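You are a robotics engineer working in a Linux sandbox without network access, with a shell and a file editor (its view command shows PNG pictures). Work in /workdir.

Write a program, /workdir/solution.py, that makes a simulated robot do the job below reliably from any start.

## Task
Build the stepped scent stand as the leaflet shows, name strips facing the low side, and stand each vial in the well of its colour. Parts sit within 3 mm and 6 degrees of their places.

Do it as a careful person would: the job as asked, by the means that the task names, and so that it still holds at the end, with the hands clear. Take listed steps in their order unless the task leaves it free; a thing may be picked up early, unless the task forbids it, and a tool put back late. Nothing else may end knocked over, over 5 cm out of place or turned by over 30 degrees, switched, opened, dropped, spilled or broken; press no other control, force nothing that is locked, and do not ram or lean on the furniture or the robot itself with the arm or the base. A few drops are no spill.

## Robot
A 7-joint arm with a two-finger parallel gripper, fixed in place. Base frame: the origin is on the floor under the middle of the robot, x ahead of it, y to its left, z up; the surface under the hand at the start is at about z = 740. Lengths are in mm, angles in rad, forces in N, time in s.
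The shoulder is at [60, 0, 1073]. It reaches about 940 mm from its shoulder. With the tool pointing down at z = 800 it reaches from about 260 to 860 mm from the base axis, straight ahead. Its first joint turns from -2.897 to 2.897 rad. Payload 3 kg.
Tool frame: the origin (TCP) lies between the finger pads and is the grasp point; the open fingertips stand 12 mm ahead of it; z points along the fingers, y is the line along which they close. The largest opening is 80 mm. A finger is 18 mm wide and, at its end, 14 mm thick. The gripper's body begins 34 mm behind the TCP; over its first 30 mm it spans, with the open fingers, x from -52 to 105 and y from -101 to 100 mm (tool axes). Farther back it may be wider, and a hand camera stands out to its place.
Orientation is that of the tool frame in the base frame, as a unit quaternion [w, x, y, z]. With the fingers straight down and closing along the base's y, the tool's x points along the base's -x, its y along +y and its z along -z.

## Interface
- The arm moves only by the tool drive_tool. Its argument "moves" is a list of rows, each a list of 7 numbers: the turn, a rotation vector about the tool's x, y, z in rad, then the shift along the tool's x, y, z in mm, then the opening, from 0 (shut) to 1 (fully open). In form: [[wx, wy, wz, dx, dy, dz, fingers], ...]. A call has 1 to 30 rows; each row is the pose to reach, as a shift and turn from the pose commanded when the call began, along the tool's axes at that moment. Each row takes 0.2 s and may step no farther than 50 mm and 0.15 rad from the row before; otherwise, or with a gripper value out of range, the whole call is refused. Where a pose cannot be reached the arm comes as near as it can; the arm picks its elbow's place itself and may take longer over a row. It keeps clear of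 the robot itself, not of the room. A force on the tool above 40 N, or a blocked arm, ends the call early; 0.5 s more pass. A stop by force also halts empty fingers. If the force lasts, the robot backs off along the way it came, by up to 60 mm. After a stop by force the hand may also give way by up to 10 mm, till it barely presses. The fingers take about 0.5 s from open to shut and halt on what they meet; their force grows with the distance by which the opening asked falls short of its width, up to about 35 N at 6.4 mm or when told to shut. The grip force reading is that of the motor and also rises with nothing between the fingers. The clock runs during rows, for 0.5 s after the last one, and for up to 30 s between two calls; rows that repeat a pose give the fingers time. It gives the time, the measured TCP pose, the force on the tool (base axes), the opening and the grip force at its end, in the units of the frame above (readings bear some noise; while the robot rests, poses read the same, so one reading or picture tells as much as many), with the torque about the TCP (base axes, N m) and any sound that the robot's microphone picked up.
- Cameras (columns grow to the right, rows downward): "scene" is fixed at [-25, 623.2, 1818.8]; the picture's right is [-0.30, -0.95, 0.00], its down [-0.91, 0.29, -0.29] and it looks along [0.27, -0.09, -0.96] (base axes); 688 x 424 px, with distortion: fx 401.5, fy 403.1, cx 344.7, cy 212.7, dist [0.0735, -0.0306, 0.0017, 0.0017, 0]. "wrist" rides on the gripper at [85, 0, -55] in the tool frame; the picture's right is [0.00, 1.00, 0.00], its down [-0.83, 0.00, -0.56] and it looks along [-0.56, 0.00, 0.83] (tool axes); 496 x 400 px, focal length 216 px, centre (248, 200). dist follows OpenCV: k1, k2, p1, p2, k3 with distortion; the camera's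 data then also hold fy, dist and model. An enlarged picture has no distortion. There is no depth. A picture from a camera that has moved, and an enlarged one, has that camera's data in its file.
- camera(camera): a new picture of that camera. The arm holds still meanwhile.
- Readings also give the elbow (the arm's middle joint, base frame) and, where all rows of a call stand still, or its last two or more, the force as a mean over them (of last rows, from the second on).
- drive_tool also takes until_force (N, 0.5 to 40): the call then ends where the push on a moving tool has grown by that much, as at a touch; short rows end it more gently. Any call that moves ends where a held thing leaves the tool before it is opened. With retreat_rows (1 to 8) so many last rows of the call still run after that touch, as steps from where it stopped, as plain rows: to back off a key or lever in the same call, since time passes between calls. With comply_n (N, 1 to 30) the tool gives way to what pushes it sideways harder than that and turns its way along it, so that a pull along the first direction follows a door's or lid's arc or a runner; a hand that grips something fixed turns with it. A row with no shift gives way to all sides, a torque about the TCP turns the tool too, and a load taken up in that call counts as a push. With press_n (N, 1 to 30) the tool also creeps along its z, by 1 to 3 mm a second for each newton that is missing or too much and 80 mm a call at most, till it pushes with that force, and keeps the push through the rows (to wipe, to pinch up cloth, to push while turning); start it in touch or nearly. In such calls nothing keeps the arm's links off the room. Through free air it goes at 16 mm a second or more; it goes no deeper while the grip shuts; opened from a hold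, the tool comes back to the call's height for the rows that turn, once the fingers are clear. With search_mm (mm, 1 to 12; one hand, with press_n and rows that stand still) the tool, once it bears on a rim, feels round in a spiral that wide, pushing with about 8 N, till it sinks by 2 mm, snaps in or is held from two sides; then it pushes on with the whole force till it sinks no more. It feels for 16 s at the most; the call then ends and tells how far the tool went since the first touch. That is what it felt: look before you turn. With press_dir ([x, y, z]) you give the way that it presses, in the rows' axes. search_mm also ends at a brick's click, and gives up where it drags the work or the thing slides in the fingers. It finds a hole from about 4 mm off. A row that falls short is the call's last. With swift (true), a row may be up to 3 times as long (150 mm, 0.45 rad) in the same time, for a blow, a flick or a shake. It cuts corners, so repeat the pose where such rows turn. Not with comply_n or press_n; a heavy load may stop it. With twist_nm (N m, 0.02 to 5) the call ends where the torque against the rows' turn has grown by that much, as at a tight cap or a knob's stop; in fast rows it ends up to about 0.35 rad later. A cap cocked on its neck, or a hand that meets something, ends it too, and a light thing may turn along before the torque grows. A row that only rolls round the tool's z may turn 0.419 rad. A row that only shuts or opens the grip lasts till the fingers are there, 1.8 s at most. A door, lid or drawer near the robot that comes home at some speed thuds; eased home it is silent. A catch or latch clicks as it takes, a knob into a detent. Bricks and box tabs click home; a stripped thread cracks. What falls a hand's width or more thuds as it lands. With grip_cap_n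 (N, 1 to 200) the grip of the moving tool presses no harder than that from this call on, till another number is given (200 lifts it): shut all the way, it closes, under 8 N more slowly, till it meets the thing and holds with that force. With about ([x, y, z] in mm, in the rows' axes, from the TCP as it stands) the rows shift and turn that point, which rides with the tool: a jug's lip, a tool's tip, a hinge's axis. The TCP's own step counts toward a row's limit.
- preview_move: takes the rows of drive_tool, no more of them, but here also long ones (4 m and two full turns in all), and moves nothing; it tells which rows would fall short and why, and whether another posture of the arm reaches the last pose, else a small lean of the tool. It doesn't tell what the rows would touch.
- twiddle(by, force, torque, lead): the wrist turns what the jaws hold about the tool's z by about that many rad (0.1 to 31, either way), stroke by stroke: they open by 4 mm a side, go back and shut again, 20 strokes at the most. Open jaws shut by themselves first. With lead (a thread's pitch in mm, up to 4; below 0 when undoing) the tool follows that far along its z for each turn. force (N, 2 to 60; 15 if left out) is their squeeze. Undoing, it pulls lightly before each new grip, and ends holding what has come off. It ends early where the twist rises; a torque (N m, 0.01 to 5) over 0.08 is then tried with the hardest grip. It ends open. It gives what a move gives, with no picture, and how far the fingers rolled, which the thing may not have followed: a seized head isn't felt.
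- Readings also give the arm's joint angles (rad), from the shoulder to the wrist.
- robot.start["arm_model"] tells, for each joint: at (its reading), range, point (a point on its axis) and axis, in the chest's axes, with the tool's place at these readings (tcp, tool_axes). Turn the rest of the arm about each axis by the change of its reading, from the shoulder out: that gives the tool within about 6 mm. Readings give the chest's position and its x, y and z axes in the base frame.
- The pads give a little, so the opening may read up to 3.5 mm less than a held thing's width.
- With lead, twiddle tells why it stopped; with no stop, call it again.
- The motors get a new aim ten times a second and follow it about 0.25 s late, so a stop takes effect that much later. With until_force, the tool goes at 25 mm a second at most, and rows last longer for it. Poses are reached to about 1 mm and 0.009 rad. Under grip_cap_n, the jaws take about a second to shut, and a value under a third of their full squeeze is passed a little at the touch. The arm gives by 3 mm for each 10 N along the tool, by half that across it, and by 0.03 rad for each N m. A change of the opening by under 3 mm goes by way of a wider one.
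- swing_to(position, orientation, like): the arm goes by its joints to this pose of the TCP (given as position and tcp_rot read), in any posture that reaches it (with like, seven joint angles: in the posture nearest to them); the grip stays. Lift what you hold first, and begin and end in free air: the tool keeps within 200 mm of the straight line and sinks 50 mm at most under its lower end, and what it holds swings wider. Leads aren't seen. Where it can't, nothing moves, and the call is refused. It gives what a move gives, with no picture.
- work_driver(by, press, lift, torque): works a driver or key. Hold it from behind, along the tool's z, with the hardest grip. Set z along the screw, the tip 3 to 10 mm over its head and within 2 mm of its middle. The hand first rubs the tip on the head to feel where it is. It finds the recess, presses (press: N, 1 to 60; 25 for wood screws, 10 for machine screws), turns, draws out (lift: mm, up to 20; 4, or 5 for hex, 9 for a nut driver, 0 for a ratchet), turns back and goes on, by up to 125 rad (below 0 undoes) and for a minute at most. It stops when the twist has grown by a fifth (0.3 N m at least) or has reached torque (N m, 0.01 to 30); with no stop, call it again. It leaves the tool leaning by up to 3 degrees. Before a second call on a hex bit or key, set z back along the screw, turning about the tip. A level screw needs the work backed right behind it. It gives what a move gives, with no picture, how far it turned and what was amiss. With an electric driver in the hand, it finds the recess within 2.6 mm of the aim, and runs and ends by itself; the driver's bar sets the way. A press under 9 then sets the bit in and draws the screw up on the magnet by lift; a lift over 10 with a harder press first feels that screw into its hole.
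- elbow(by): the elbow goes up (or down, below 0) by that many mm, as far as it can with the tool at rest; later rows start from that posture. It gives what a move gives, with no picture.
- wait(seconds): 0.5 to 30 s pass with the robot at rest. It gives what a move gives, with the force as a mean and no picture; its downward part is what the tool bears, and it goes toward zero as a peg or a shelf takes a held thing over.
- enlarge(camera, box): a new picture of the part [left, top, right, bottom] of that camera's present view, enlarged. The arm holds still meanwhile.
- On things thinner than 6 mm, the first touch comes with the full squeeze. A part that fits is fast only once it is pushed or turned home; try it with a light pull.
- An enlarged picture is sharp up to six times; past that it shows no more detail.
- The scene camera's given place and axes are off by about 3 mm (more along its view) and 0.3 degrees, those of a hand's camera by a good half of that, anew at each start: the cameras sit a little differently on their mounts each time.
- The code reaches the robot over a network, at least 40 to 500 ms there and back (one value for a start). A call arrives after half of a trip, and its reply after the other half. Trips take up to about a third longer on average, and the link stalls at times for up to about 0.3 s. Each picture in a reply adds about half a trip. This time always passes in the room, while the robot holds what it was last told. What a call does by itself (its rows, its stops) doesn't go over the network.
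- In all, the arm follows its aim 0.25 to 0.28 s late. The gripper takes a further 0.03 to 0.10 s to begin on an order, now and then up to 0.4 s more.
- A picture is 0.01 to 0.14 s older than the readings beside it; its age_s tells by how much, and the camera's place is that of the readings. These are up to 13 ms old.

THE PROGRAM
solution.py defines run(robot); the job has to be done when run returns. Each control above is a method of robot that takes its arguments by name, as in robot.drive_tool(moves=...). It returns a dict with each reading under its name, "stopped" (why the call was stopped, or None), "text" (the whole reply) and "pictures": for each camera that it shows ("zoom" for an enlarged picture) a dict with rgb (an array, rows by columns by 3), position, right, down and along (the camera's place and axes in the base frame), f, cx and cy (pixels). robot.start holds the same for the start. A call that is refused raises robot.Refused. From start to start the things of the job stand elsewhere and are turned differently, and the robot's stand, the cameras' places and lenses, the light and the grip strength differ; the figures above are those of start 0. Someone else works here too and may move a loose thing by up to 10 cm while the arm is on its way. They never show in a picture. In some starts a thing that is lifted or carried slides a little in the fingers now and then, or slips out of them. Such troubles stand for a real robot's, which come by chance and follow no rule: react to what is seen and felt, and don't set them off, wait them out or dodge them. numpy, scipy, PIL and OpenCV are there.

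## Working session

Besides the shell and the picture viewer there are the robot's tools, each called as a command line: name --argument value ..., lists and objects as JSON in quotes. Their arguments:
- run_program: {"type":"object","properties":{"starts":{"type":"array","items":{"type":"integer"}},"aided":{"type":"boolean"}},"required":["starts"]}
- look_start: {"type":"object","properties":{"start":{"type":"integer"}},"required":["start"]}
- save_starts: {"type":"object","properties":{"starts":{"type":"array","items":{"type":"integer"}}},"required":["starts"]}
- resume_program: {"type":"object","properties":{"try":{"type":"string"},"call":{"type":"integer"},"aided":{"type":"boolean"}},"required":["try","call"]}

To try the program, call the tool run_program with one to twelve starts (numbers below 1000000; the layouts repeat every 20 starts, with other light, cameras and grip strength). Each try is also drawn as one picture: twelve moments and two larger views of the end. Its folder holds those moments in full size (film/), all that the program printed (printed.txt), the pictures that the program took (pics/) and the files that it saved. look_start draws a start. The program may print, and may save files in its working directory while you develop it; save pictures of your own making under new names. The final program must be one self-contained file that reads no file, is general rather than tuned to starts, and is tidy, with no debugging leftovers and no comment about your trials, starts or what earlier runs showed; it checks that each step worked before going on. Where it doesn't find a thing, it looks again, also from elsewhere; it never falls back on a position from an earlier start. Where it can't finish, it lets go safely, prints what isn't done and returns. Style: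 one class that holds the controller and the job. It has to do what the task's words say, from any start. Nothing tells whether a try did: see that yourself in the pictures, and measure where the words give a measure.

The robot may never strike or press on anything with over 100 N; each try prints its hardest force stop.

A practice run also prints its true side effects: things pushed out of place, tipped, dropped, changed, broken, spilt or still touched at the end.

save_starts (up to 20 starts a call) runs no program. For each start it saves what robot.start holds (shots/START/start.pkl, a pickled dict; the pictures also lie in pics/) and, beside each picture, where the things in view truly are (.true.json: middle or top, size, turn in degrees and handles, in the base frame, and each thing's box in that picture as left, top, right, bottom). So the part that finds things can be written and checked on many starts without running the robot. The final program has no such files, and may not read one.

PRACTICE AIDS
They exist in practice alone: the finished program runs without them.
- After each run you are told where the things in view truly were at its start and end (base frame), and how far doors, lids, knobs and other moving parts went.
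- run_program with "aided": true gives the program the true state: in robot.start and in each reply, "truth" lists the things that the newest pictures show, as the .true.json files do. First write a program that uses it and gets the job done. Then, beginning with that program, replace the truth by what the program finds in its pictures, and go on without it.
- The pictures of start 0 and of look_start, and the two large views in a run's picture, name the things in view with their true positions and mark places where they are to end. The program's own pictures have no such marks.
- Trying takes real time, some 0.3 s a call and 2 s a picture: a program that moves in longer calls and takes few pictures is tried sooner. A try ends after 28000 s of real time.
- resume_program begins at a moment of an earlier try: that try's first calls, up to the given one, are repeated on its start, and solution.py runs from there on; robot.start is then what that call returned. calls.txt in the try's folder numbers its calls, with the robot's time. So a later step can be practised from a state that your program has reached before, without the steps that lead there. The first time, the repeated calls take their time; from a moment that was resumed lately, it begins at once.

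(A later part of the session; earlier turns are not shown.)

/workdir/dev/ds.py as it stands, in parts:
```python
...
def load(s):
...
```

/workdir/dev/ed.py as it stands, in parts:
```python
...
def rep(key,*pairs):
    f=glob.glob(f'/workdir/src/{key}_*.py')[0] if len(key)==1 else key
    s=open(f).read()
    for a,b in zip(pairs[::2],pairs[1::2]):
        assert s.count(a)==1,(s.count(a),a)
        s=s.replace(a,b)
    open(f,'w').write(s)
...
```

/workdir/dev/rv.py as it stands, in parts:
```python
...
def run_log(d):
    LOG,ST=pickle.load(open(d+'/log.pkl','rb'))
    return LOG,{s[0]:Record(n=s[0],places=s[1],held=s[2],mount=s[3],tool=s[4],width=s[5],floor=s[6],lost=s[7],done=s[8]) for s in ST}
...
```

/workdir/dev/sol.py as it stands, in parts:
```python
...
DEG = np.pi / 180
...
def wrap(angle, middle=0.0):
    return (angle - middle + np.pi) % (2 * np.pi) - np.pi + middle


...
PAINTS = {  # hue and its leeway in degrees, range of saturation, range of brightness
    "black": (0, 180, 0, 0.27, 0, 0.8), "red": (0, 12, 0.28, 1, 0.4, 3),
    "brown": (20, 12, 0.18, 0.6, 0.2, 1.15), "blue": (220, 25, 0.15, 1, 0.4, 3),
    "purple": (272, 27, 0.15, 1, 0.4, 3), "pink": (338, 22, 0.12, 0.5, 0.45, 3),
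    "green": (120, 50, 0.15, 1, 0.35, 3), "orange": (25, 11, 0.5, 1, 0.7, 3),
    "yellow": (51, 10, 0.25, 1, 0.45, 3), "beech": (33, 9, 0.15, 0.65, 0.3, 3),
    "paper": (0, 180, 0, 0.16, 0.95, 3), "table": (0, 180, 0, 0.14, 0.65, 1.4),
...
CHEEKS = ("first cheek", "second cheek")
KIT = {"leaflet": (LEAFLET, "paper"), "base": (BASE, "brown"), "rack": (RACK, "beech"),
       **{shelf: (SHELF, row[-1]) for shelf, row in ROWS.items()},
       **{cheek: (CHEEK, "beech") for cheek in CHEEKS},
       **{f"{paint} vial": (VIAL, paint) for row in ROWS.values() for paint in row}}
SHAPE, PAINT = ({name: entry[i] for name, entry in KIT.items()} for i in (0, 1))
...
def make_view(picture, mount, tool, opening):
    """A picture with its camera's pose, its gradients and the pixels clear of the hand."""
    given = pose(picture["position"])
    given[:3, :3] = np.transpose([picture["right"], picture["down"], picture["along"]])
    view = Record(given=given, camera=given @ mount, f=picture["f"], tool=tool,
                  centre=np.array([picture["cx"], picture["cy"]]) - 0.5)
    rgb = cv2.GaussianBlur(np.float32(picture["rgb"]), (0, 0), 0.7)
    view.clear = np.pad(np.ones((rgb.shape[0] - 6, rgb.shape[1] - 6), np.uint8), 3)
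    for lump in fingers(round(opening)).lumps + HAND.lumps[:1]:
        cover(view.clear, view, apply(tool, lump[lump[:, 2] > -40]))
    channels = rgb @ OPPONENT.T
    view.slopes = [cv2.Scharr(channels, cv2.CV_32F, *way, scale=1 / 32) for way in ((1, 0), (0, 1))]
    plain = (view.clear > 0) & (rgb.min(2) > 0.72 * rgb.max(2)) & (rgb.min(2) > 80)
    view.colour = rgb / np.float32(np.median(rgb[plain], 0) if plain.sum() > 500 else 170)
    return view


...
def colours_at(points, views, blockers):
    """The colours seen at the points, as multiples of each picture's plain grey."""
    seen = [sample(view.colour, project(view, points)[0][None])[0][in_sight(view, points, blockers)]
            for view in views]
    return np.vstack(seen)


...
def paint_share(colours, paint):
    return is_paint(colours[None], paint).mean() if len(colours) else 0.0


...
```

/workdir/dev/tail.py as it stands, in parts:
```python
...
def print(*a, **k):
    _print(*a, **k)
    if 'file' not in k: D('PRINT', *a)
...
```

```bash
cd /workdir && cat dev/build.py dev/tail.py dev/t11.py dev/t20.py dev/ed.py dev/ev.sh; cat dev/rv.py | head -50; cat dev/ds.py | head -40
```

```text
import glob,sys
s=''.join(open(f).read() for f in sorted(glob.glob('/workdir/src/*.py')))
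open('/workdir/dev/sol.py','w').write(s)
if len(sys.argv)>1:
    if sys.argv[1]!='final':
        for f in sys.argv[1:]: s+='\n\n'+open(f).read()
    open('/workdir/solution.py','w').write(s)
import pickle as _pk, time as _tm, traceback as _tb, sys as _sys
np.set_printoptions(suppress=True, linewidth=200, precision=1)
_LOG = []; _F = open('dbg.txt', 'w'); _N = [0]
def D(*a): print(_N[0], *a, file=_F, flush=True)
class _Proxy:
    def __init__(s, r): s._r = r; s.start = r.start; s.Refused = r.Refused; _LOG.append(('start', {}, dict(r.start)))
    def __getattr__(s, k):
        def f(**kw):
            _N[0] += 1
            _LOG.append((k, kw, {})); r = getattr(s._r, k)(**kw); _LOG[-1] = (k, kw, r)
            if 'position' in r:
                D('   .', k[:5], len(kw.get('moves', ())), {a: b for a, b in kw.items() if a != 'moves'} or '', r['position'], 'F', r['wrist_force'], 'w', r['width'], 'q', np.round(r['joint angles'], 2).tolist(), 't', r['time'], r['stopped'] or '', r.get('sound', '') or '')
            return r
        return f
def _d(m, c=None):
    c = np.zeros(3) if c is None else c
    return '%s %s' % (np.round(apply(m, c) - c, 1), np.round(turn_of(m) / DEG, 1))
_fih = fit_in_hand
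def fit_in_hand(shape, frame, view, blockers, down):
    m = _fih(shape, frame, view, blockers, down); r = fit([(shape, m @ frame)], [view], blockers, -np.inf, FIRM)
    D('  fit <hand>' if norm(m[:3, 3]) < 2.5 and norm(turn_of(m)) < .04 else 'SLID', '%.2f %d' % (r.score, r.amount), _d(m))
    return m
_STATES = []
class _B(StandBuilder):
    def examine(s, name, guess, views, *a):
        r = super().examine(name, guess, views, *a)
        if r.amount > 10 and (r.score > .2 or len(views) < 2): D('  ex', _sys._getframe(1).f_code.co_name, name, r.pose[:3, 3], '%.2f %d' % (r.score, r.amount), 'paint %.2f/0' % s.painted([name], r.pose, views)[0], _d(r.motion, guess[:3, 3]))
        return r
    def picture(s):
        v = super().picture()
        _STATES.append((_N[0], dict(s.places), s.held and (s.held.name, s.held.pose), s.mount, s.tool, s.width, s.floor, set(s.lost), set(s.done)))
        return v
    def reach_for(s, plan):
        D('TAKE', plan.name, 'DRAG' * plan.drags, 'cost %.1f' % plan.cost, plan.grasp.pose[:3, 3], 'tilt %.0f %.0f' % (tilt_of(plan.take.tool) / DEG, tilt_of(plan.put.tool) / DEG), 'open', plan.take.opening)
        return super().reach_for(plan)
    def put(s, *a):
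        D('PUT', s.held.name, a[0][:3, 3] if a and a[0] is not None else 'seat'); return super().put(*a)
    def settle(s, t, *a):
        n = _N[0]; super().settle(t, *a); D('  settled', _N[0] - n, _d(s.tool @ inverse(t), t[:3, 3]))
    def lower(s, h, *a, **k):
        t = s.tool; r = super().lower(h, *a, **k); D('  lowered', r, 'over %.1f' % (s.tool[2, 3] - h), _d(s.tool @ inverse(t), t[:3, 3])); return r
    def find_kit(s, *a):
        super().find_kit(*a); D('SURVEY', 'lost', s.lost, 'mount', _d(s.mount), 'floor %.2f' % s.floor)
_print = print
def print(*a, **k):
    _print(*a, **k)
    if 'file' not in k: D('PRINT', *a)
def run(robot):
    t = _tm.time()
    try: _B(_Proxy(robot)).run()
    except Exception: print(_tb.format_exc()[-700:])
    D('END real %.0f cpu %.0f' % (_tm.time() - t, _tm.process_time()))
    _pk.dump((_LOG, _STATES), open('log.pkl', 'wb'))
# replay the first survey of logged runs through find_kit: t11.py RUN...
from rv import *
import sol
L=pickle.load(open('/workdir/dev/layouts.pkl','rb'))
def replay(d):
    LOG,ST=run_log(d);s=int(d.split('start')[1])
    ns=sorted(ST)[:11];B=StandBuilder(Record(start=LOG[0][2],Refused=KeyError));V=[view_at(LOG,ST[n]) for n in ns]
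    Q=[V,[]];B.survey=lambda:Q.pop(0)
    T={};ch=[]
    for n,f in L[s%20]:
        n={'slotted base':'base','cheek rack':'rack'}.get(n,n.replace(' scent',''))
        T.setdefault('leaflet' if 'leaflet' in n else 'cheek' if 'stepped' in n else n,[]).append(f)
    F=[];ex=B.examine
    def e(name,g,v,sp):
        r=ex(name,g,v,sp);N=[n for n in KIT if SHAPE[n] is SHAPE[name]]
        dist=min(norm((r.pose-f)[:2,3]) for n in N for f in T.get('cheek' if n in CHEEKS else n))
        if sp==ROUGH and dist>25 and r.amount>40:F.append((round(r.score,2),round(B.painted(N,r.pose,v).max(),2),name.split()[-1]))
        return r
    B.examine=e;t=time.time()
    try:B.find_kit()
    except RuntimeError as x:print(x)
    t=time.time()-t
    E=[(round(min(norm((p-f)[:2]@(50*(SHAPE[n] in(SHELF,CHEEK) if 0 else n in ROWS or n in CHEEKS),0,0,1)) for f in T['cheek' if n in CHEEKS else n]),1),n) for n,p in B.places.items()]
    S=[(round(ex(n,p,V,CLOSE).score,2),round(B.painted([n],p,V)[0],2),n) for n,p in B.places.items()]
    print(s,B.lost or '','err',*max(e for e in E if e[1]!='leaflet'),'leaf',[float(e[0]) for e in E if e[1]=='leaflet'],'| low',*min(S),'| paint',*min(S,key=lambda x:x[1]),'| false',*max(F,default=''),'%.0fs'%t,flush=True)
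if __name__=='__main__':
    for d in sys.argv[1:]:replay(d)
# replay find_lost on logged views: t20.py RUN:first_picture_after
from rv import *
for a in sys.argv[1:]:
    d,n=a.split(':');LOG,ST=run_log('runs/'+d);ns=[m for m in sorted(ST) if m>int(n)];S=ST[ns[0]]
    B=StandBuilder(Record(start=LOG[0][2],Refused=KeyError));B.places,B.lost,B.done,B.floor=dict(S.places),set(S.lost),set(S.done),S.floor
    B.seats=max([seating(CHEEKS[::i],(-k*SLOT_X,k*SLOT_X)) for i in (1,-1) for k in (1,-1)],key=lambda s:sum(norm((B.places['base']@s[c][1]-B.places[c])[:3,3])<9 for c in CHEEKS if c in B.done))
    def vw(m):
        v=view_at(LOG,ST[m]);h=ST[m].held
        if h:cover(v.clear,v,apply(ST[m].tool@inverse(h[1]),SHAPE[h[0]].body.points))
        return v
    B.views_round=lambda p:[vw(m) for m in ns[:3]];B.survey=lambda:[vw(m) for m in ns[3:14]];t=time.time();B.find_lost()
    print(a,*[(k[:10],B.places[k][:3,3].round().astype(int).tolist(),round(B.places[k][2,2],1).item()) for k in B.places if norm((B.places[k]-S.places[k])[:3,3])>4],B.lost or '',S.done-B.done or '','%.0fs'%(time.time()-t),flush=True)
import glob
def rep(key,*pairs):
    f=glob.glob(f'/workdir/src/{key}_*.py')[0] if len(key)==1 else key
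    s=open(f).read()
    for a,b in zip(pairs[::2],pairs[1::2]):
        assert s.count(a)==1,(s.count(a),a)
        s=s.replace(a,b)
    open(f,'w').write(s)
def cut(key,a,b,new):
    f=glob.glob(f'/workdir/src/{key}_*.py')[0] if len(key)==1 else key
    s=open(f).read();assert s.count(a)==1,(s.count(a),a);i=s.index(a);j=s.index(b,i+1) if b else len(s)
    open(f,'w').write(s[:i]+new+s[j:])
#!/bin/bash
# events of runs
for d in "$@"; do echo "== $d"; grep -h "SLID\|DROP\|FOUND\|PRINT\|END\|TAKE.*cost [0-9][0-9]\|Error" $d/dbg.txt | grep -v "slipped out" | sed 's/  */ /g;s/\[ /[/g;s/PRINT At the //;s/ lost set()//;s/\.0\b//g;s/ note//g;s/[(),]//g' | cut -c1-150 | awk '{k=$0;sub(/^[0-9]+ /,"",k);sub(/ [0-9]+s$/,"",k); if(!(k in s))print; s[k]=1}'; done
# overlay of the believed state on logged pictures: rv.py run out zoom n1 n2 ...
from ds import *
def run_log(d):
    LOG,ST=pickle.load(open(d+'/log.pkl','rb'))
    return LOG,{s[0]:Record(n=s[0],places=s[1],held=s[2],mount=s[3],tool=s[4],width=s[5],floor=s[6],lost=s[7],done=s[8]) for s in ST}
def view_at(LOG,S):
    p=LOG[S.n][2]['pictures'];p=p.get('wrist') or p['zoom'];v=make_view(p,S.mount,S.tool,S.width);v.rgb=p['rgb'];return v
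def overlay(LOG,ST,n,k=2):
    n=max(m for m in ST if m<=n);S=ST[n];v=view_at(LOG,S)
    nx=[m for m in ST if m>n];P=ST[min(nx)].places if nx else S.places
    M=[(SHAPE[a],f) for a,f in S.places.items() if a not in S.lost]
    if S.held:M.append((SHAPE[S.held[0]],S.tool@inverse(S.held[1])))
    im=draw(v,M,k=k);cv2.putText(im,str(n),(5,25),0,.8,(255,255,255),2);return im
if __name__=='__main__':
    LOG,ST=run_log(sys.argv[1]);k=int(sys.argv[2]);I=[overlay(LOG,ST,int(n),k) for n in sys.argv[3:]]
    c=2 if k>1 else 3
    while len(I)%c and len(I)>c:I.append(I[0]*0)
    cv2.imwrite('/workdir/view/a.png',np.vstack([np.hstack(I[i:i+c]) for i in range(0,len(I),c)]))
import sys; sys.path.insert(0,'/workdir/dev')
import pickle,time,json
from sol import *
np.set_printoptions(suppress=True,linewidth=170,precision=2)
def tool_of(r):
    q=r['tcp_rot'];T=pose(r['position']);T[:3,:3]=Rotation.from_quat([*q[1:],q[0]]).as_matrix();return T
def load(s):
    L=pickle.load(open(f'/workdir/runs/008_start{s}/log.pkl','rb'))
    T={};V=[]
    for r in L:
        t=r.get('truth',[])
        if isinstance(t,dict): t=t.get('things',t)
        for x in t: T[x['name'],tuple(x['centre'])]=x
        if 'position' in r: last=r
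        if 'wrist' in r['pictures']: V.append(make_view(r['pictures']['wrist'],pose(),tool_of(last),last['width'])); V[-1].rgb=r['pictures']['wrist']['rgb']
    return V,[(x['name'],pose((*x['centre'][:2],x['foot_top_z'][0]),x['yaw']*DEG*Z)) for x in T.values()]
def draw(v,members,blockers=(),k=2):
    im=cv2.resize(v.rgb[...,::-1].copy(),None,fx=k,fy=k,interpolation=cv2.INTER_CUBIC)
    B=[(s.body,f) for s,f in members]+list(blockers)
    for s,f in members:
        P,_=outline(s,f,v.camera[:3,3]);P=P[in_sight(v,P,B)]
        for u in project(v,P)[0]: 
            u=np.round((u+.5)*k-.5).astype(int); im[u[1],u[0]]=(0,255,0)
    return im
```

```bash
cd /workdir && python3 dev/build.py && cat > dev/t27.py <<'E'
from ds import *
O=pickle.load(open('dev/col2.pkl','rb'))
def hsv(c):return cv2.cvtColor(np.float32(np.median(c,0))[None,None],cv2.COLOR_RGB2HSV)[0,0]
O=[o for o in O if o[1]==sys.argv[1]]
for n in KIT:
    if n=='second cheek':continue
    E=[o for o in O if o[2]==n or n in CHEEKS and o[2] in CHEEKS];sh=np.array([paint_share(o[3],PAINT[n]) for o in E]);H=np.array([hsv(o[3]) for o in E]);H[:,0]=wrap(H[:,0]*DEG,PAINTS[PAINT[n]][0]*DEG)/DEG
    riv=[m for m in KIT if SHAPE[m] is SHAPE[n] and PAINT[m]!=PAINT[n]]
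    conf=sum(any(paint_share(o[3],PAINT[m])>=s for m in riv) for o,s in zip(E,sh))
    print(n[:9],len(E),'h %.0f..%.0f s %.2f..%.2f v %.2f..%.2f'%tuple(np.c_[H.min(0),H.max(0)].ravel()),'low',(sh<.5).sum(),'conf',conf,*['%d:%.2f'%(E[i][0],sh[i]) for i in np.argsort(sh)[:3]])
E
python3 dev/t27.py survey; python3 dev/t27.py start
python3 - <<'E'
import pickle,cv2,numpy as np
I=[]
for s in (133,1009,1012,1041,1051,1073,1027,1082,1):
    st=pickle.load(open(f'shots/{s}/start.pkl','rb'));im=st['pictures']['wrist']['rgb'][...,::-1].copy();cv2.putText(im,str(s),(5,25),0,.8,(0,0,255),2);I.append(im)
cv2.imwrite('view/a.png',np.vstack([np.hstack(I[i:i+3]) for i in (0,3,6)]))
E
```

```text
leaflet 46 h -155..165 s 0.00..0.12 v 1.30..1.50 low 0 conf 0 138:0.71 45:0.85 84:0.90
base 46 h 22..25 s 0.37..0.46 v 0.72..0.86 low 0 conf 0 52:0.64 72:0.81 133:0.83
rack 46 h 29..35 s 0.39..0.49 v 0.80..1.26 low 0 conf 0 41:0.87 121:0.90 67:0.91
base note 46 h 18..25 s 0.35..0.44 v 0.66..0.84 low 0 conf 0 133:0.74 52:0.86 72:0.88
heart not 46 h 307..354 s 0.08..0.26 v 1.13..1.37 low 1 conf 0 133:0.14 56:0.55 84:0.59
top note  46 h 46..61 s 0.34..0.50 v 1.18..1.42 low 1 conf 0 133:0.27 84:0.53 56:0.79
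first che 92 h 32..41 s 0.28..0.47 v 0.84..1.24 low 0 conf 0 92:0.90 92:0.90 41:0.91
black via 46 h -155..102 s 0.01..0.15 v 0.37..0.69 low 0 conf 0 41:0.68 52:0.71 71:0.72
red vial 46 h -5..5 s 0.41..0.62 v 0.81..1.43 low 0 conf 0 92:0.60 128:0.67 132:0.71
brown via 46 h 13..27 s 0.21..0.45 v 0.59..1.13 low 2 conf 0 52:0.45 92:0.49 116:0.62
blue vial 46 h 209..221 s 0.42..0.59 v 0.90..1.35 low 0 conf 0 52:0.95 132:0.98 72:0.98
purple vi 46 h 259..276 s 0.32..0.42 v 0.82..1.16 low 0 conf 0 134:0.89 129:0.90 117:0.90
pink vial 46 h 325..347 s 0.24..0.35 v 1.03..1.44 low 0 conf 0 125:0.79 45:0.88 65:0.88
green via 46 h 123..139 s 0.33..0.46 v 0.67..1.08 low 0 conf 0 116:0.84 3:0.89 103:0.93
orange vi 46 h 21..32 s 0.52..0.70 v 1.06..1.95 low 0 conf 0 103:0.53 116:0.55 59:0.55
yellow vi 46 h 47..56 s 0.49..0.70 v 1.07..1.60 low 0 conf 0 138:0.80 126:0.84 116:0.84
leaflet 99 h -176..153 s 0.00..0.14 v 1.22..1.59 low 0 conf 0 1001:1.00 1002:1.00 1003:1.00
base 185 h -5..28 s 0.09..0.53 v 0.66..1.80 low 22 conf 0 1:0.00 1009:0.00 1012:0.00
rack 154 h 17..36 s 0.10..0.55 v 0.70..2.04 low 5 conf 0 1082:0.33 1102:0.38 32:0.38
base note 84 h 14..27 s 0.24..0.48 v 0.57..0.85 low 0 conf 0 15:0.59 1107:0.62 1058:0.63
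heart not 67 h 342..354 s 0.19..0.28 v 0.65..1.45 low 0 conf 0 1099:0.67 1138:0.86 25:0.89
top note  126 h 42..67 s 0.31..0.52 v 0.83..2.07 low 4 conf 3 1051:0.00 1073:0.00 133:0.00
first che 326 h 5..44 s 0.04..0.56 v 0.76..2.40 low 3 conf 0 32:0.33 23:0.42 132:0.46
black via 149 h -157..45 s 0.01..0.21 v 0.30..1.41 low 16 conf 1 1041:0.27 1057:0.30 1032:0.32
red vial 160 h -33..14 s 0.09..0.68 v 0.75..2.16 low 20 conf 22 1137:0.33 1007:0.36 1124:0.36
brown via 150 h -101..32 s 0.04..0.52 v 0.54..1.57 low 52 conf 15 1:0.00 1041:0.00 1061:0.00
blue vial 160 h 200..237 s 0.21..0.61 v 0.78..1.93 low 0 conf 0 1114:0.64 1146:0.67 1112:0.90
purple vi 155 h 242..294 s 0.13..0.46 v 0.72..1.78 low 1 conf 1 1082:0.45 1149:0.50 39:0.50
pink vial 155 h 313..352 s 0.14..0.39 v 0.90..2.42 low 2 conf 1 1124:0.44 1084:0.45 1104:0.50
green via 155 h 113..174 s 0.13..0.48 v 0.64..1.83 low 1 conf 0 1078:0.45 1077:0.50 0:0.55
orange vi 145 h -3..36 s 0.10..0.73 v 0.87..2.45 low 53 conf 26 1027:0.15 28:0.18 1109:0.21
yellow vi 160 h 40..57 s 0.18..0.71 v 0.96..2.44 low 4 conf 0 1078:0.36 1107:0.45 28:0.45
```

View /workdir/view/a.png

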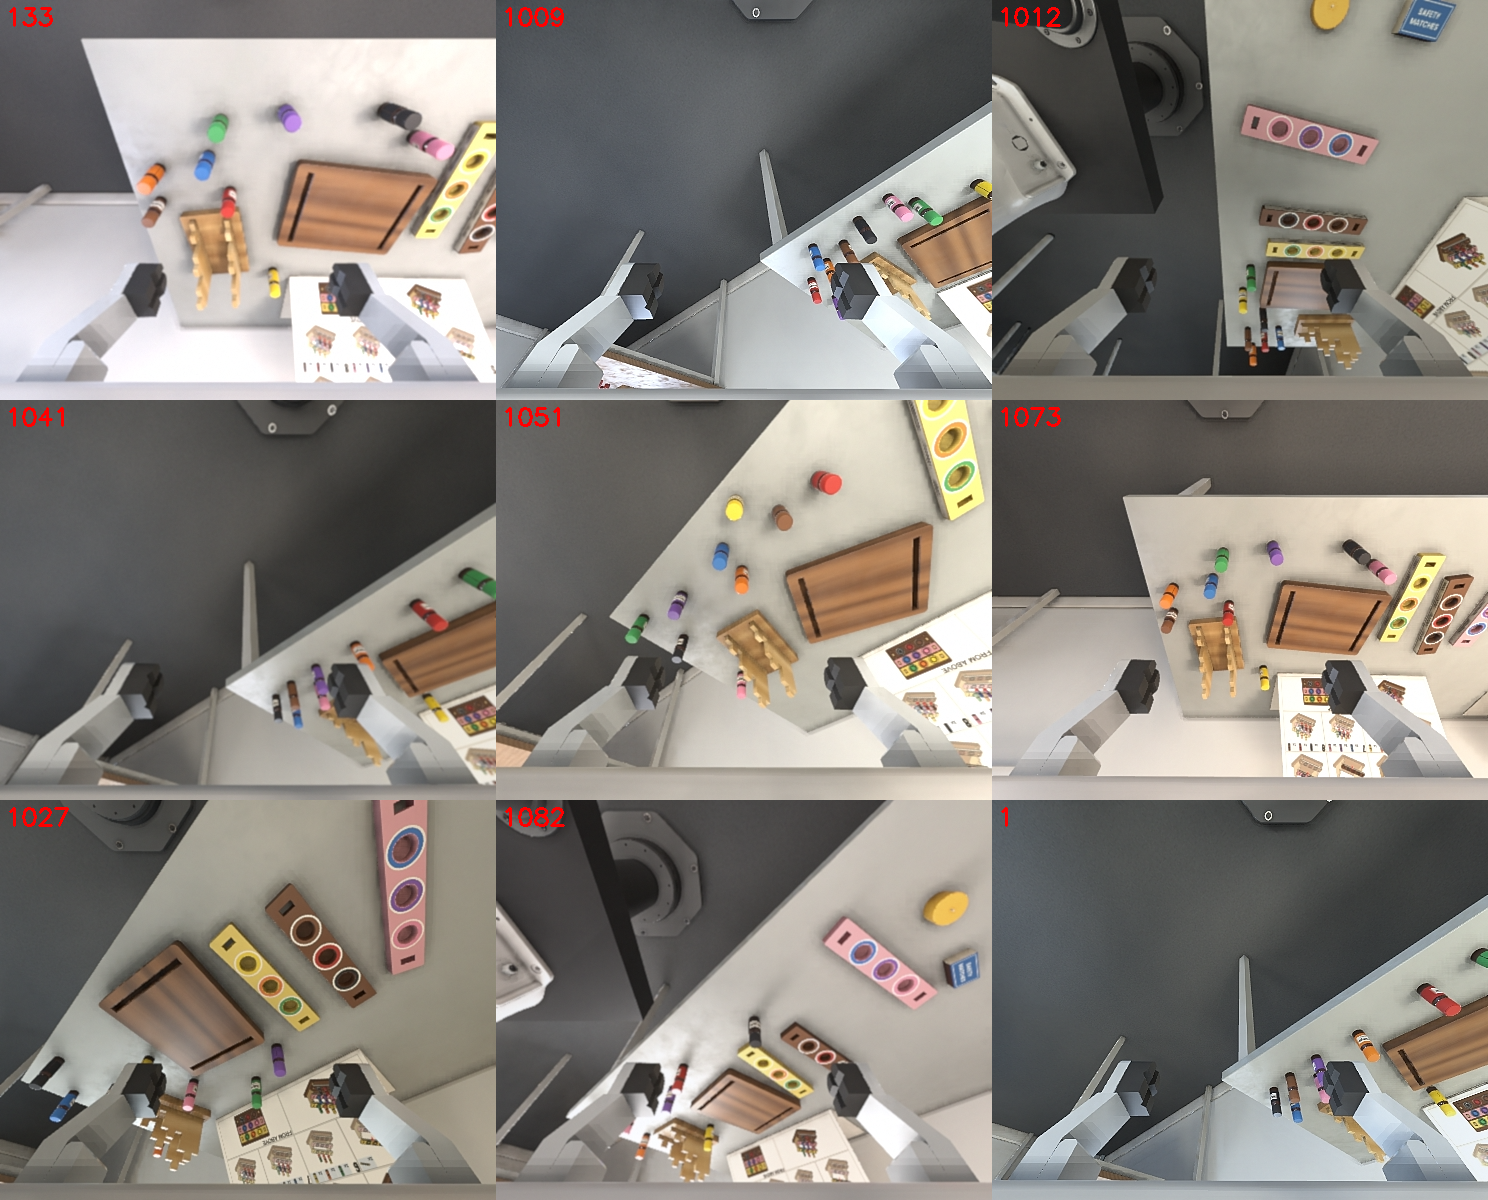

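```bash
cd /workdir && cat > dev/t28.py <<'E'
from rv import *
import glob
O=pickle.load(open('dev/col2.pkl','rb'))
G={o[0]:o[4] for o in O if o[1]=='survey'}
M={}
for d in glob.glob('shots/*'):
    s=int(d[6:]);im=pickle.load(open(d+'/start.pkl','rb'))['pictures']['wrist']['rgb'];M[s]=im.mean()
for d in glob.glob('runs/01[5-9]_*')+glob.glob('runs/02*'):
    s=int(d.split('start')[1])
    if s in G and s not in M:
        try:M[s]=run_log(d)[0][0][2]['pictures']['wrist']['rgb'].mean()
        except Exception:pass
ref={k:np.median([m for s,m in M.items() if s%20==k]) for k in range(20)}
print({k:int(v) for k,v in ref.items()})
R={s:m/ref[s%20] for s,m in M.items()}
S=sorted(R,key=R.get);print([(s,round(float(R[s]),2)) for s in S[:8]+S[-14:]])
print([(s,int(G[s].mean()),round(float(R[s]),2)) for s in sorted(G,key=lambda s:G[s].mean())])
for o in O:
    if o[1]=='survey' and o[0] in(133,56,84) and o[2] in('heart note shelf','top note shelf','pink vial'):
        print(o[0],o[2],o[4],np.percentile(o[3]*o[4],[10,50,90],axis=0).round().tolist())
E
python3 dev/t28.py; python3 - <<'E'
import sys;sys.path.insert(0,'dev')
from rv import *
LOG,ST=run_log('runs/026_start133');ns=sorted(ST)[:12]
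I=[LOG[n][2]['pictures']['wrist']['rgb'][...,::-1] for n in ns]
cv2.imwrite('view/a.png',cv2.resize(np.vstack([np.hstack(I[i:i+4]) for i in (0,4,8)]),None,fx=.75,fy=.75,interpolation=cv2.INTER_AREA))
E
```

```text
{0: 123, 1: 116, 2: 128, 3: 107, 4: 121, 5: 120, 6: 118, 7: 123, 8: 124, 9: 114, 10: 125, 11: 118, 12: 123, 13: 120, 14: 116, 15: 121, 16: 130, 17: 125, 18: 116, 19: 118}
[(1010, 0.55), (1132, 0.71), (1116, 0.72), (17, 0.75), (1017, 0.75), (1058, 0.77), (1048, 0.77), (1101, 0.77), (52, 1.21), (1004, 1.23), (1152, 1.24), (1073, 1.24), (1057, 1.24), (1003, 1.27), (84, 1.27), (1123, 1.28), (1051, 1.29), (1040, 1.31), (45, 1.31), (59, 1.33), (1023, 1.41), (133, 1.53)]
[(92, 134, 0.82), (67, 135, 0.87), (3, 136, 1.03), (131, 136, 0.96), (121, 139, 1.04), (61, 143, 1.02), (139, 147, 0.97), (73, 148, 0.99), (64, 149, 0.96), (66, 150, 1.01), (107, 152, 0.8), (117, 153, 0.96), (128, 153, 0.91), (116, 155, 1.01), (132, 155, 0.99), (74, 156, 0.89), (134, 156, 1.09), (103, 157, 1.17), (46, 157, 0.82), (65, 158, 1.03), (41, 158, 1.11), (59, 159, 1.33), (78, 160, 1.05), (70, 162, 0.88), (71, 163, 1.02), (44, 163, 1.06), (20, 164, 0.93), (79, 164, 0.97), (109, 165, 0.92), (126, 167, 0.86), (129, 167, 0.93), (104, 168, 1.07), (72, 168, 1.01), (75, 169, 1.19), (43, 171, 1.11), (68, 173, 1.06), (125, 175, 0.97), (52, 176, 1.21), (130, 177, 1.02), (100, 179, 1.15), (138, 179, 1.05), (56, 179, 1.0), (102, 180, 1.0), (45, 184, 1.31), (133, 185, 1.53), (84, 197, 1.27)]
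56 heart note shelf [197.68 180.95 160.89] [[214.0, 155.0, 142.0], [248.0, 185.0, 172.0], [253.0, 204.0, 202.0]]
56 pink vial [197.68 180.95 160.89] [[199.0, 126.0, 130.0], [237.0, 155.0, 153.0], [345.0, 206.0, 210.0]]
56 top note shelf [197.68 180.95 160.89] [[168.0, 140.0, 80.0], [249.0, 223.0, 115.0], [270.0, 235.0, 126.0]]
84 heart note shelf [213.67 198.78 179.33] [[238.0, 192.0, 182.0], [253.0, 204.0, 194.0], [334.0, 293.0, 282.0]]
84 pink vial [213.67 198.78 179.33] [[196.0, 121.0, 124.0], [240.0, 150.0, 157.0], [273.0, 172.0, 181.0]]
84 top note shelf [213.67 198.78 179.33] [[179.0, 154.0, 91.0], [252.0, 234.0, 134.0], [289.0, 283.0, 165.0]]
133 heart note shelf [195.82 184.43 176.35] [[218.0, 187.0, 187.0], [259.0, 224.0, 231.0], [476.0, 406.0, 393.0]]
133 pink vial [195.82 184.43 176.35] [[192.0, 123.0, 143.0], [233.0, 163.0, 184.0], [371.0, 285.0, 314.0]]
133 top note shelf [195.82 184.43 176.35] [[218.0, 216.0, 129.0], [250.0, 237.0, 149.0], [424.0, 422.0, 276.0]]
```

View /workdir/view/a.png

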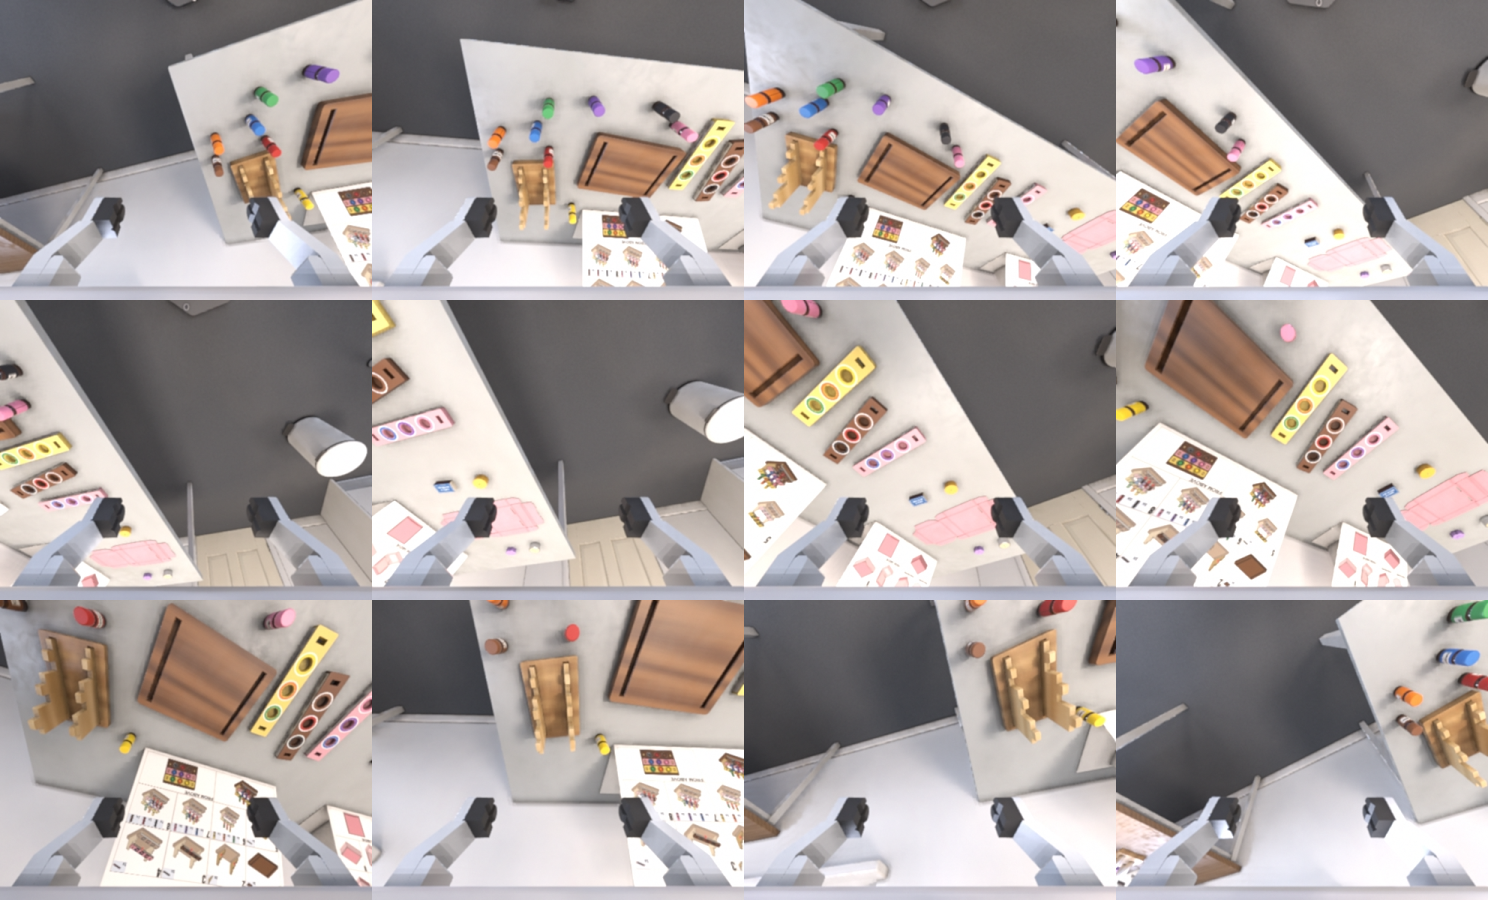

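```bash
cd /workdir/dev && PYTHONPATH=. python3 - <<'E'
from ed import *
rep('d','''    plain = (view.clear > 0) & (rgb.min(2) > 0.72 * rgb.max(2)) & (rgb.min(2) > 80)
    view.colour = rgb / np.float32(np.median(rgb[plain], 0) if plain.sum() > 500 else 170)
    return view
''','''    view.colour = balanced(rgb, view.clear > 0)
    return view


def balanced(rgb, clear):
    """Colours as multiples of the picture's plain light grey; a clipped red counts for more."""
    least, most = rgb.min(2), rgb.max(2)
    light = clear & (least >= 0.5 * np.percentile(least[clear], 90))
    plain = light & (least > 0.72 * most)
    colour = rgb / np.median(rgb[plain if plain.sum() > 500 else light], 0).clip(1)
    colour[(rgb[..., 0] > 249) & (least < 247), 0] *= 1.1
    return colour
''')
rep('c','"orange": (25, 11, 0.5, 1, 0.7, 3)','"orange": (25, 11, 0.47, 1, 0.7, 3)','"yellow": (51, 10, 0.25','"yellow": (54, 13, 0.25')
E
cd /workdir; python3 dev/build.py; export OMP_NUM_THREADS=1; time python3 dev/t25.py;  python3 dev/t27.py survey; python3 dev/t27.py start
```

```text
leaflet 46 h -165..103 s 0.00..0.09 v 1.21..1.49 low 0 conf 0 138:0.85 45:0.86 84:0.90
base 46 h 22..25 s 0.38..0.46 v 0.72..0.87 low 0 conf 0 92:0.82 52:0.88 129:0.90
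rack 46 h 29..34 s 0.37..0.49 v 0.79..1.03 low 0 conf 0 41:0.87 121:0.89 67:0.91
base note 46 h 20..23 s 0.38..0.44 v 0.65..0.75 low 0 conf 0 139:0.89 79:0.90 128:0.90
heart not 46 h 344..354 s 0.16..0.28 v 1.13..1.38 low 0 conf 0 133:0.85 102:0.88 84:0.89
top note  46 h 41..56 s 0.38..0.51 v 1.19..1.43 low 0 conf 0 52:0.69 100:0.69 75:0.73
first che 92 h 27..40 s 0.28..0.48 v 0.80..1.15 low 0 conf 0 92:0.89 92:0.90 41:0.91
black via 46 h -154..104 s 0.01..0.11 v 0.37..0.65 low 0 conf 0 71:0.63 92:0.70 41:0.72
red vial 46 h -5..6 s 0.43..0.62 v 0.81..1.44 low 0 conf 0 92:0.65 128:0.67 52:0.71
brown via 46 h 15..28 s 0.21..0.45 v 0.58..1.07 low 1 conf 0 92:0.47 52:0.53 116:0.63
blue vial 46 h 207..221 s 0.41..0.59 v 0.90..1.39 low 0 conf 0 52:0.95 92:0.98 109:0.98
purple vi 46 h 258..276 s 0.31..0.42 v 0.81..1.18 low 0 conf 0 129:0.88 134:0.89 117:0.90
pink vial 46 h 327..347 s 0.23..0.35 v 1.02..1.53 low 0 conf 0 125:0.79 3:0.88 65:0.89
green via 46 h 123..139 s 0.35..0.46 v 0.67..1.08 low 0 conf 0 116:0.84 3:0.89 71:0.92
orange vi 46 h 22..30 s 0.52..0.70 v 1.05..1.59 low 0 conf 0 103:0.55 133:0.56 116:0.58
yellow vi 46 h 47..57 s 0.52..0.70 v 1.08..1.58 low 0 conf 0 138:0.84 116:0.84 103:0.94
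leaflet 99 h -166..44 s 0.00..0.14 v 1.15..1.61 low 0 conf 0 1001:1.00 1002:1.00 1003:1.00
base 185 h -5..28 s 0.09..0.54 v 0.66..1.61 low 17 conf 0 1012:0.00 1032:0.00 1041:0.00
rack 154 h 17..36 s 0.10..0.55 v 0.69..1.70 low 6 conf 0 1082:0.33 1102:0.38 32:0.38
base note 84 h 14..27 s 0.24..0.48 v 0.56..0.80 low 0 conf 0 15:0.59 1107:0.62 1058:0.63
heart not 67 h 342..355 s 0.21..0.31 v 0.65..1.45 low 0 conf 0 1099:0.67 38:0.80 1138:0.86
top note  126 h 39..52 s 0.35..0.53 v 0.81..2.00 low 5 conf 0 1105:0.08 1021:0.25 1140:0.25
first che 326 h 4..43 s 0.04..0.56 v 0.76..1.76 low 3 conf 0 32:0.33 23:0.42 132:0.46
black via 149 h -157..54 s 0.01..0.21 v 0.30..1.42 low 13 conf 0 1041:0.27 1101:0.27 1057:0.30
red vial 160 h -34..15 s 0.09..0.68 v 0.75..1.97 low 20 conf 22 1137:0.33 1007:0.36 1124:0.36
brown via 150 h -103..32 s 0.01..0.50 v 0.52..1.56 low 47 conf 15 1041:0.00 1101:0.04 1061:0.15
blue vial 160 h 201..237 s 0.23..0.61 v 0.78..1.77 low 0 conf 0 1114:0.64 1146:0.67 1032:0.82
purple vi 155 h 242..296 s 0.13..0.46 v 0.71..1.75 low 2 conf 1 1082:0.45 39:0.45 1149:0.50
pink vial 155 h 313..359 s 0.14..0.39 v 0.90..2.31 low 2 conf 1 1124:0.44 1084:0.45 1016:0.50
green via 155 h 113..175 s 0.13..0.48 v 0.61..1.54 low 1 conf 0 1078:0.45 1077:0.50 29:0.55
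orange vi 145 h -4..38 s 0.10..0.73 v 0.89..2.33 low 50 conf 20 1027:0.15 28:0.18 1031:0.27
yellow vi 160 h 40..56 s 0.18..0.71 v 0.96..2.56 low 5 conf 0 1078:0.36 1107:0.45 28:0.45
real	1m29.400s
user	1m26.931s
sys	0m1.943s
```

```bash
cd /workdir/dev && PYTHONPATH=. python3 - <<'E'
from ed import *
rep('d','''    colour[(rgb[..., 0] > 249) & (least < 247), 0] *= 1.1
''','''    colour[(rgb[..., 0] > 249) & (190 < least) & (least < 247), 0] *= 1.1  # glare clips pink's red
''','''plain light grey; a clipped red counts for more."""''','''plain light grey."""''',
'''    """The colours seen at the points, as multiples of each picture's plain grey."""
''','''    """The colours that the views show at the points."""
''')
rep('c','"yellow": (54, 13, 0.25','"yellow": (55, 14, 0.25','"green": (120, 50,','"green": (125, 50,')
E
cd /workdir; python3 dev/build.py; export OMP_NUM_THREADS=1; (python3 dev/t25.py;  python3 dev/t27.py survey | grep "not\|yellow\|pink"; python3 dev/t27.py start| grep "not\|yellow\|pink"; python3 dev/t20.py 025_start70:110 025_start70:183 024_start70:229 024_start70:393 023_start109:471 024_start68:25 024_start75:29 ) > /tmp/a.txt 2>&1 &
python3 dev/t11.py runs/026_* ; wait; cat /tmp/a.txt
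```

```text
121  err 0.8 brown vial leaf [2.1] | low 0.49 0.96 second cheek | paint 0.62 0.81 brown vial | false 0.5 0.56 shelf 24s
125  err 1.6 pink vial leaf [4.1] | low 0.46 0.98 second cheek | paint 0.62 0.8 pink vial | false 0.9 0.44 rack 23s
126  err 1.3 base note shelf leaf [3.0] | low 0.42 0.97 green vial | paint 0.67 0.62 orange vial | false 0.88 0.73 rack 27s
128  err 1.2 yellow vial leaf [3.2] | low 0.43 0.99 second cheek | paint 0.59 0.69 orange vial | false 0.44 0.83 base 20s
129  err 1.1 second cheek leaf [10.2] | low 0.47 0.96 second cheek | paint 0.57 0.74 brown vial | false 0.45 0.46 rack 23s
130  err 1.0 pink vial leaf [10.3] | low 0.55 0.99 purple vial | paint 0.7 0.82 orange vial | false 0.59 0.57 rack 23s
131  err 1.4 pink vial leaf [1.1] | low 0.5 0.93 black vial | paint 0.64 0.72 orange vial | false 0.89 0.3 rack 26s
132  err 1.3 heart note shelf leaf [8.9] | low 0.48 0.94 second cheek | paint 0.6 0.67 orange vial | false 0.42 0.57 shelf 22s
133  err 2.2 base note shelf leaf [2.3] | low 0.43 0.85 heart note shelf | paint 0.63 0.6 orange vial | false 0.43 0.83 base 21s
134  err 1.5 orange vial leaf [2.2] | low 0.51 1.0 black vial | paint 0.68 0.8 orange vial | false 0.91 0.36 rack 20s
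138  err 0.8 rack leaf [3.9] | low 0.43 0.92 second cheek | paint 0.54 0.67 brown vial | false 0.48 0.36 rack 23s
139  err 1.3 red vial leaf [9.1] | low 0.42 0.88 brown vial | paint 0.65 0.65 orange vial | false 0.89 0.52 rack 31s
base note 46 h 20..23 s 0.38..0.44 v 0.65..0.75 low 0 conf 0 139:0.89 79:0.90 128:0.90
heart not 46 h 344..354 s 0.16..0.26 v 1.13..1.36 low 0 conf 0 133:0.85 102:0.88 84:0.89
top note  46 h 46..67 s 0.34..0.51 v 1.16..1.43 low 0 conf 0 133:0.66 84:0.67 131:0.94
pink vial 46 h 327..347 s 0.23..0.35 v 1.02..1.40 low 0 conf 0 125:0.79 3:0.88 65:0.89
yellow vi 46 h 48..57 s 0.49..0.70 v 1.08..1.58 low 0 conf 0 138:0.84 116:0.84 126:0.91
base note 84 h 14..27 s 0.24..0.48 v 0.56..0.80 low 0 conf 0 15:0.59 1107:0.62 1058:0.63
heart not 67 h 342..355 s 0.19..0.28 v 0.65..1.42 low 0 conf 0 1099:0.67 38:0.80 1138:0.86
top note  126 h 41..67 s 0.32..0.52 v 0.81..2.00 low 0 conf 0 1073:0.83 1017:0.88 17:0.89
pink vial 155 h 313..359 s 0.14..0.39 v 0.90..2.31 low 2 conf 1 1124:0.44 1084:0.45 1016:0.50
yellow vi 160 h 40..57 s 0.18..0.71 v 0.96..2.56 low 4 conf 0 1078:0.36 1107:0.45 28:0.45
025_start70:110 ('base', [324, 427, 740], 1.0) ('second che', [277, 506, 750], 1.0) ('first chee', [371, 348, 750], 1.0) ('base note ', [230, 672, 740], 1.0)   41s
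025_start70:183 ('base', [324, 427, 740], 1.0) ('second che', [277, 506, 750], 1.0)   35s
024_start70:229 ('orange via', [449, 297, 751], -0.0)   7s
024_start70:393 ('pink vial', [406, 459, 777], -0.4)   9s
023_start109:471   10s
024_start68:25 ('rack', [777, 253, 740], 1.0) ('first chee', [749, 270, 744], 1.0) ('second che', [804, 237, 744], 1.0)   16s
024_start75:29 ('rack', [803, 241, 740], 1.0) ('first chee', [782, 265, 744], 1.0) ('second che', [824, 217, 744], 1.0)   1s
```

```bash
cd /workdir && python3 dev/build.py dev/tail.py
```

```text
(no output)
```

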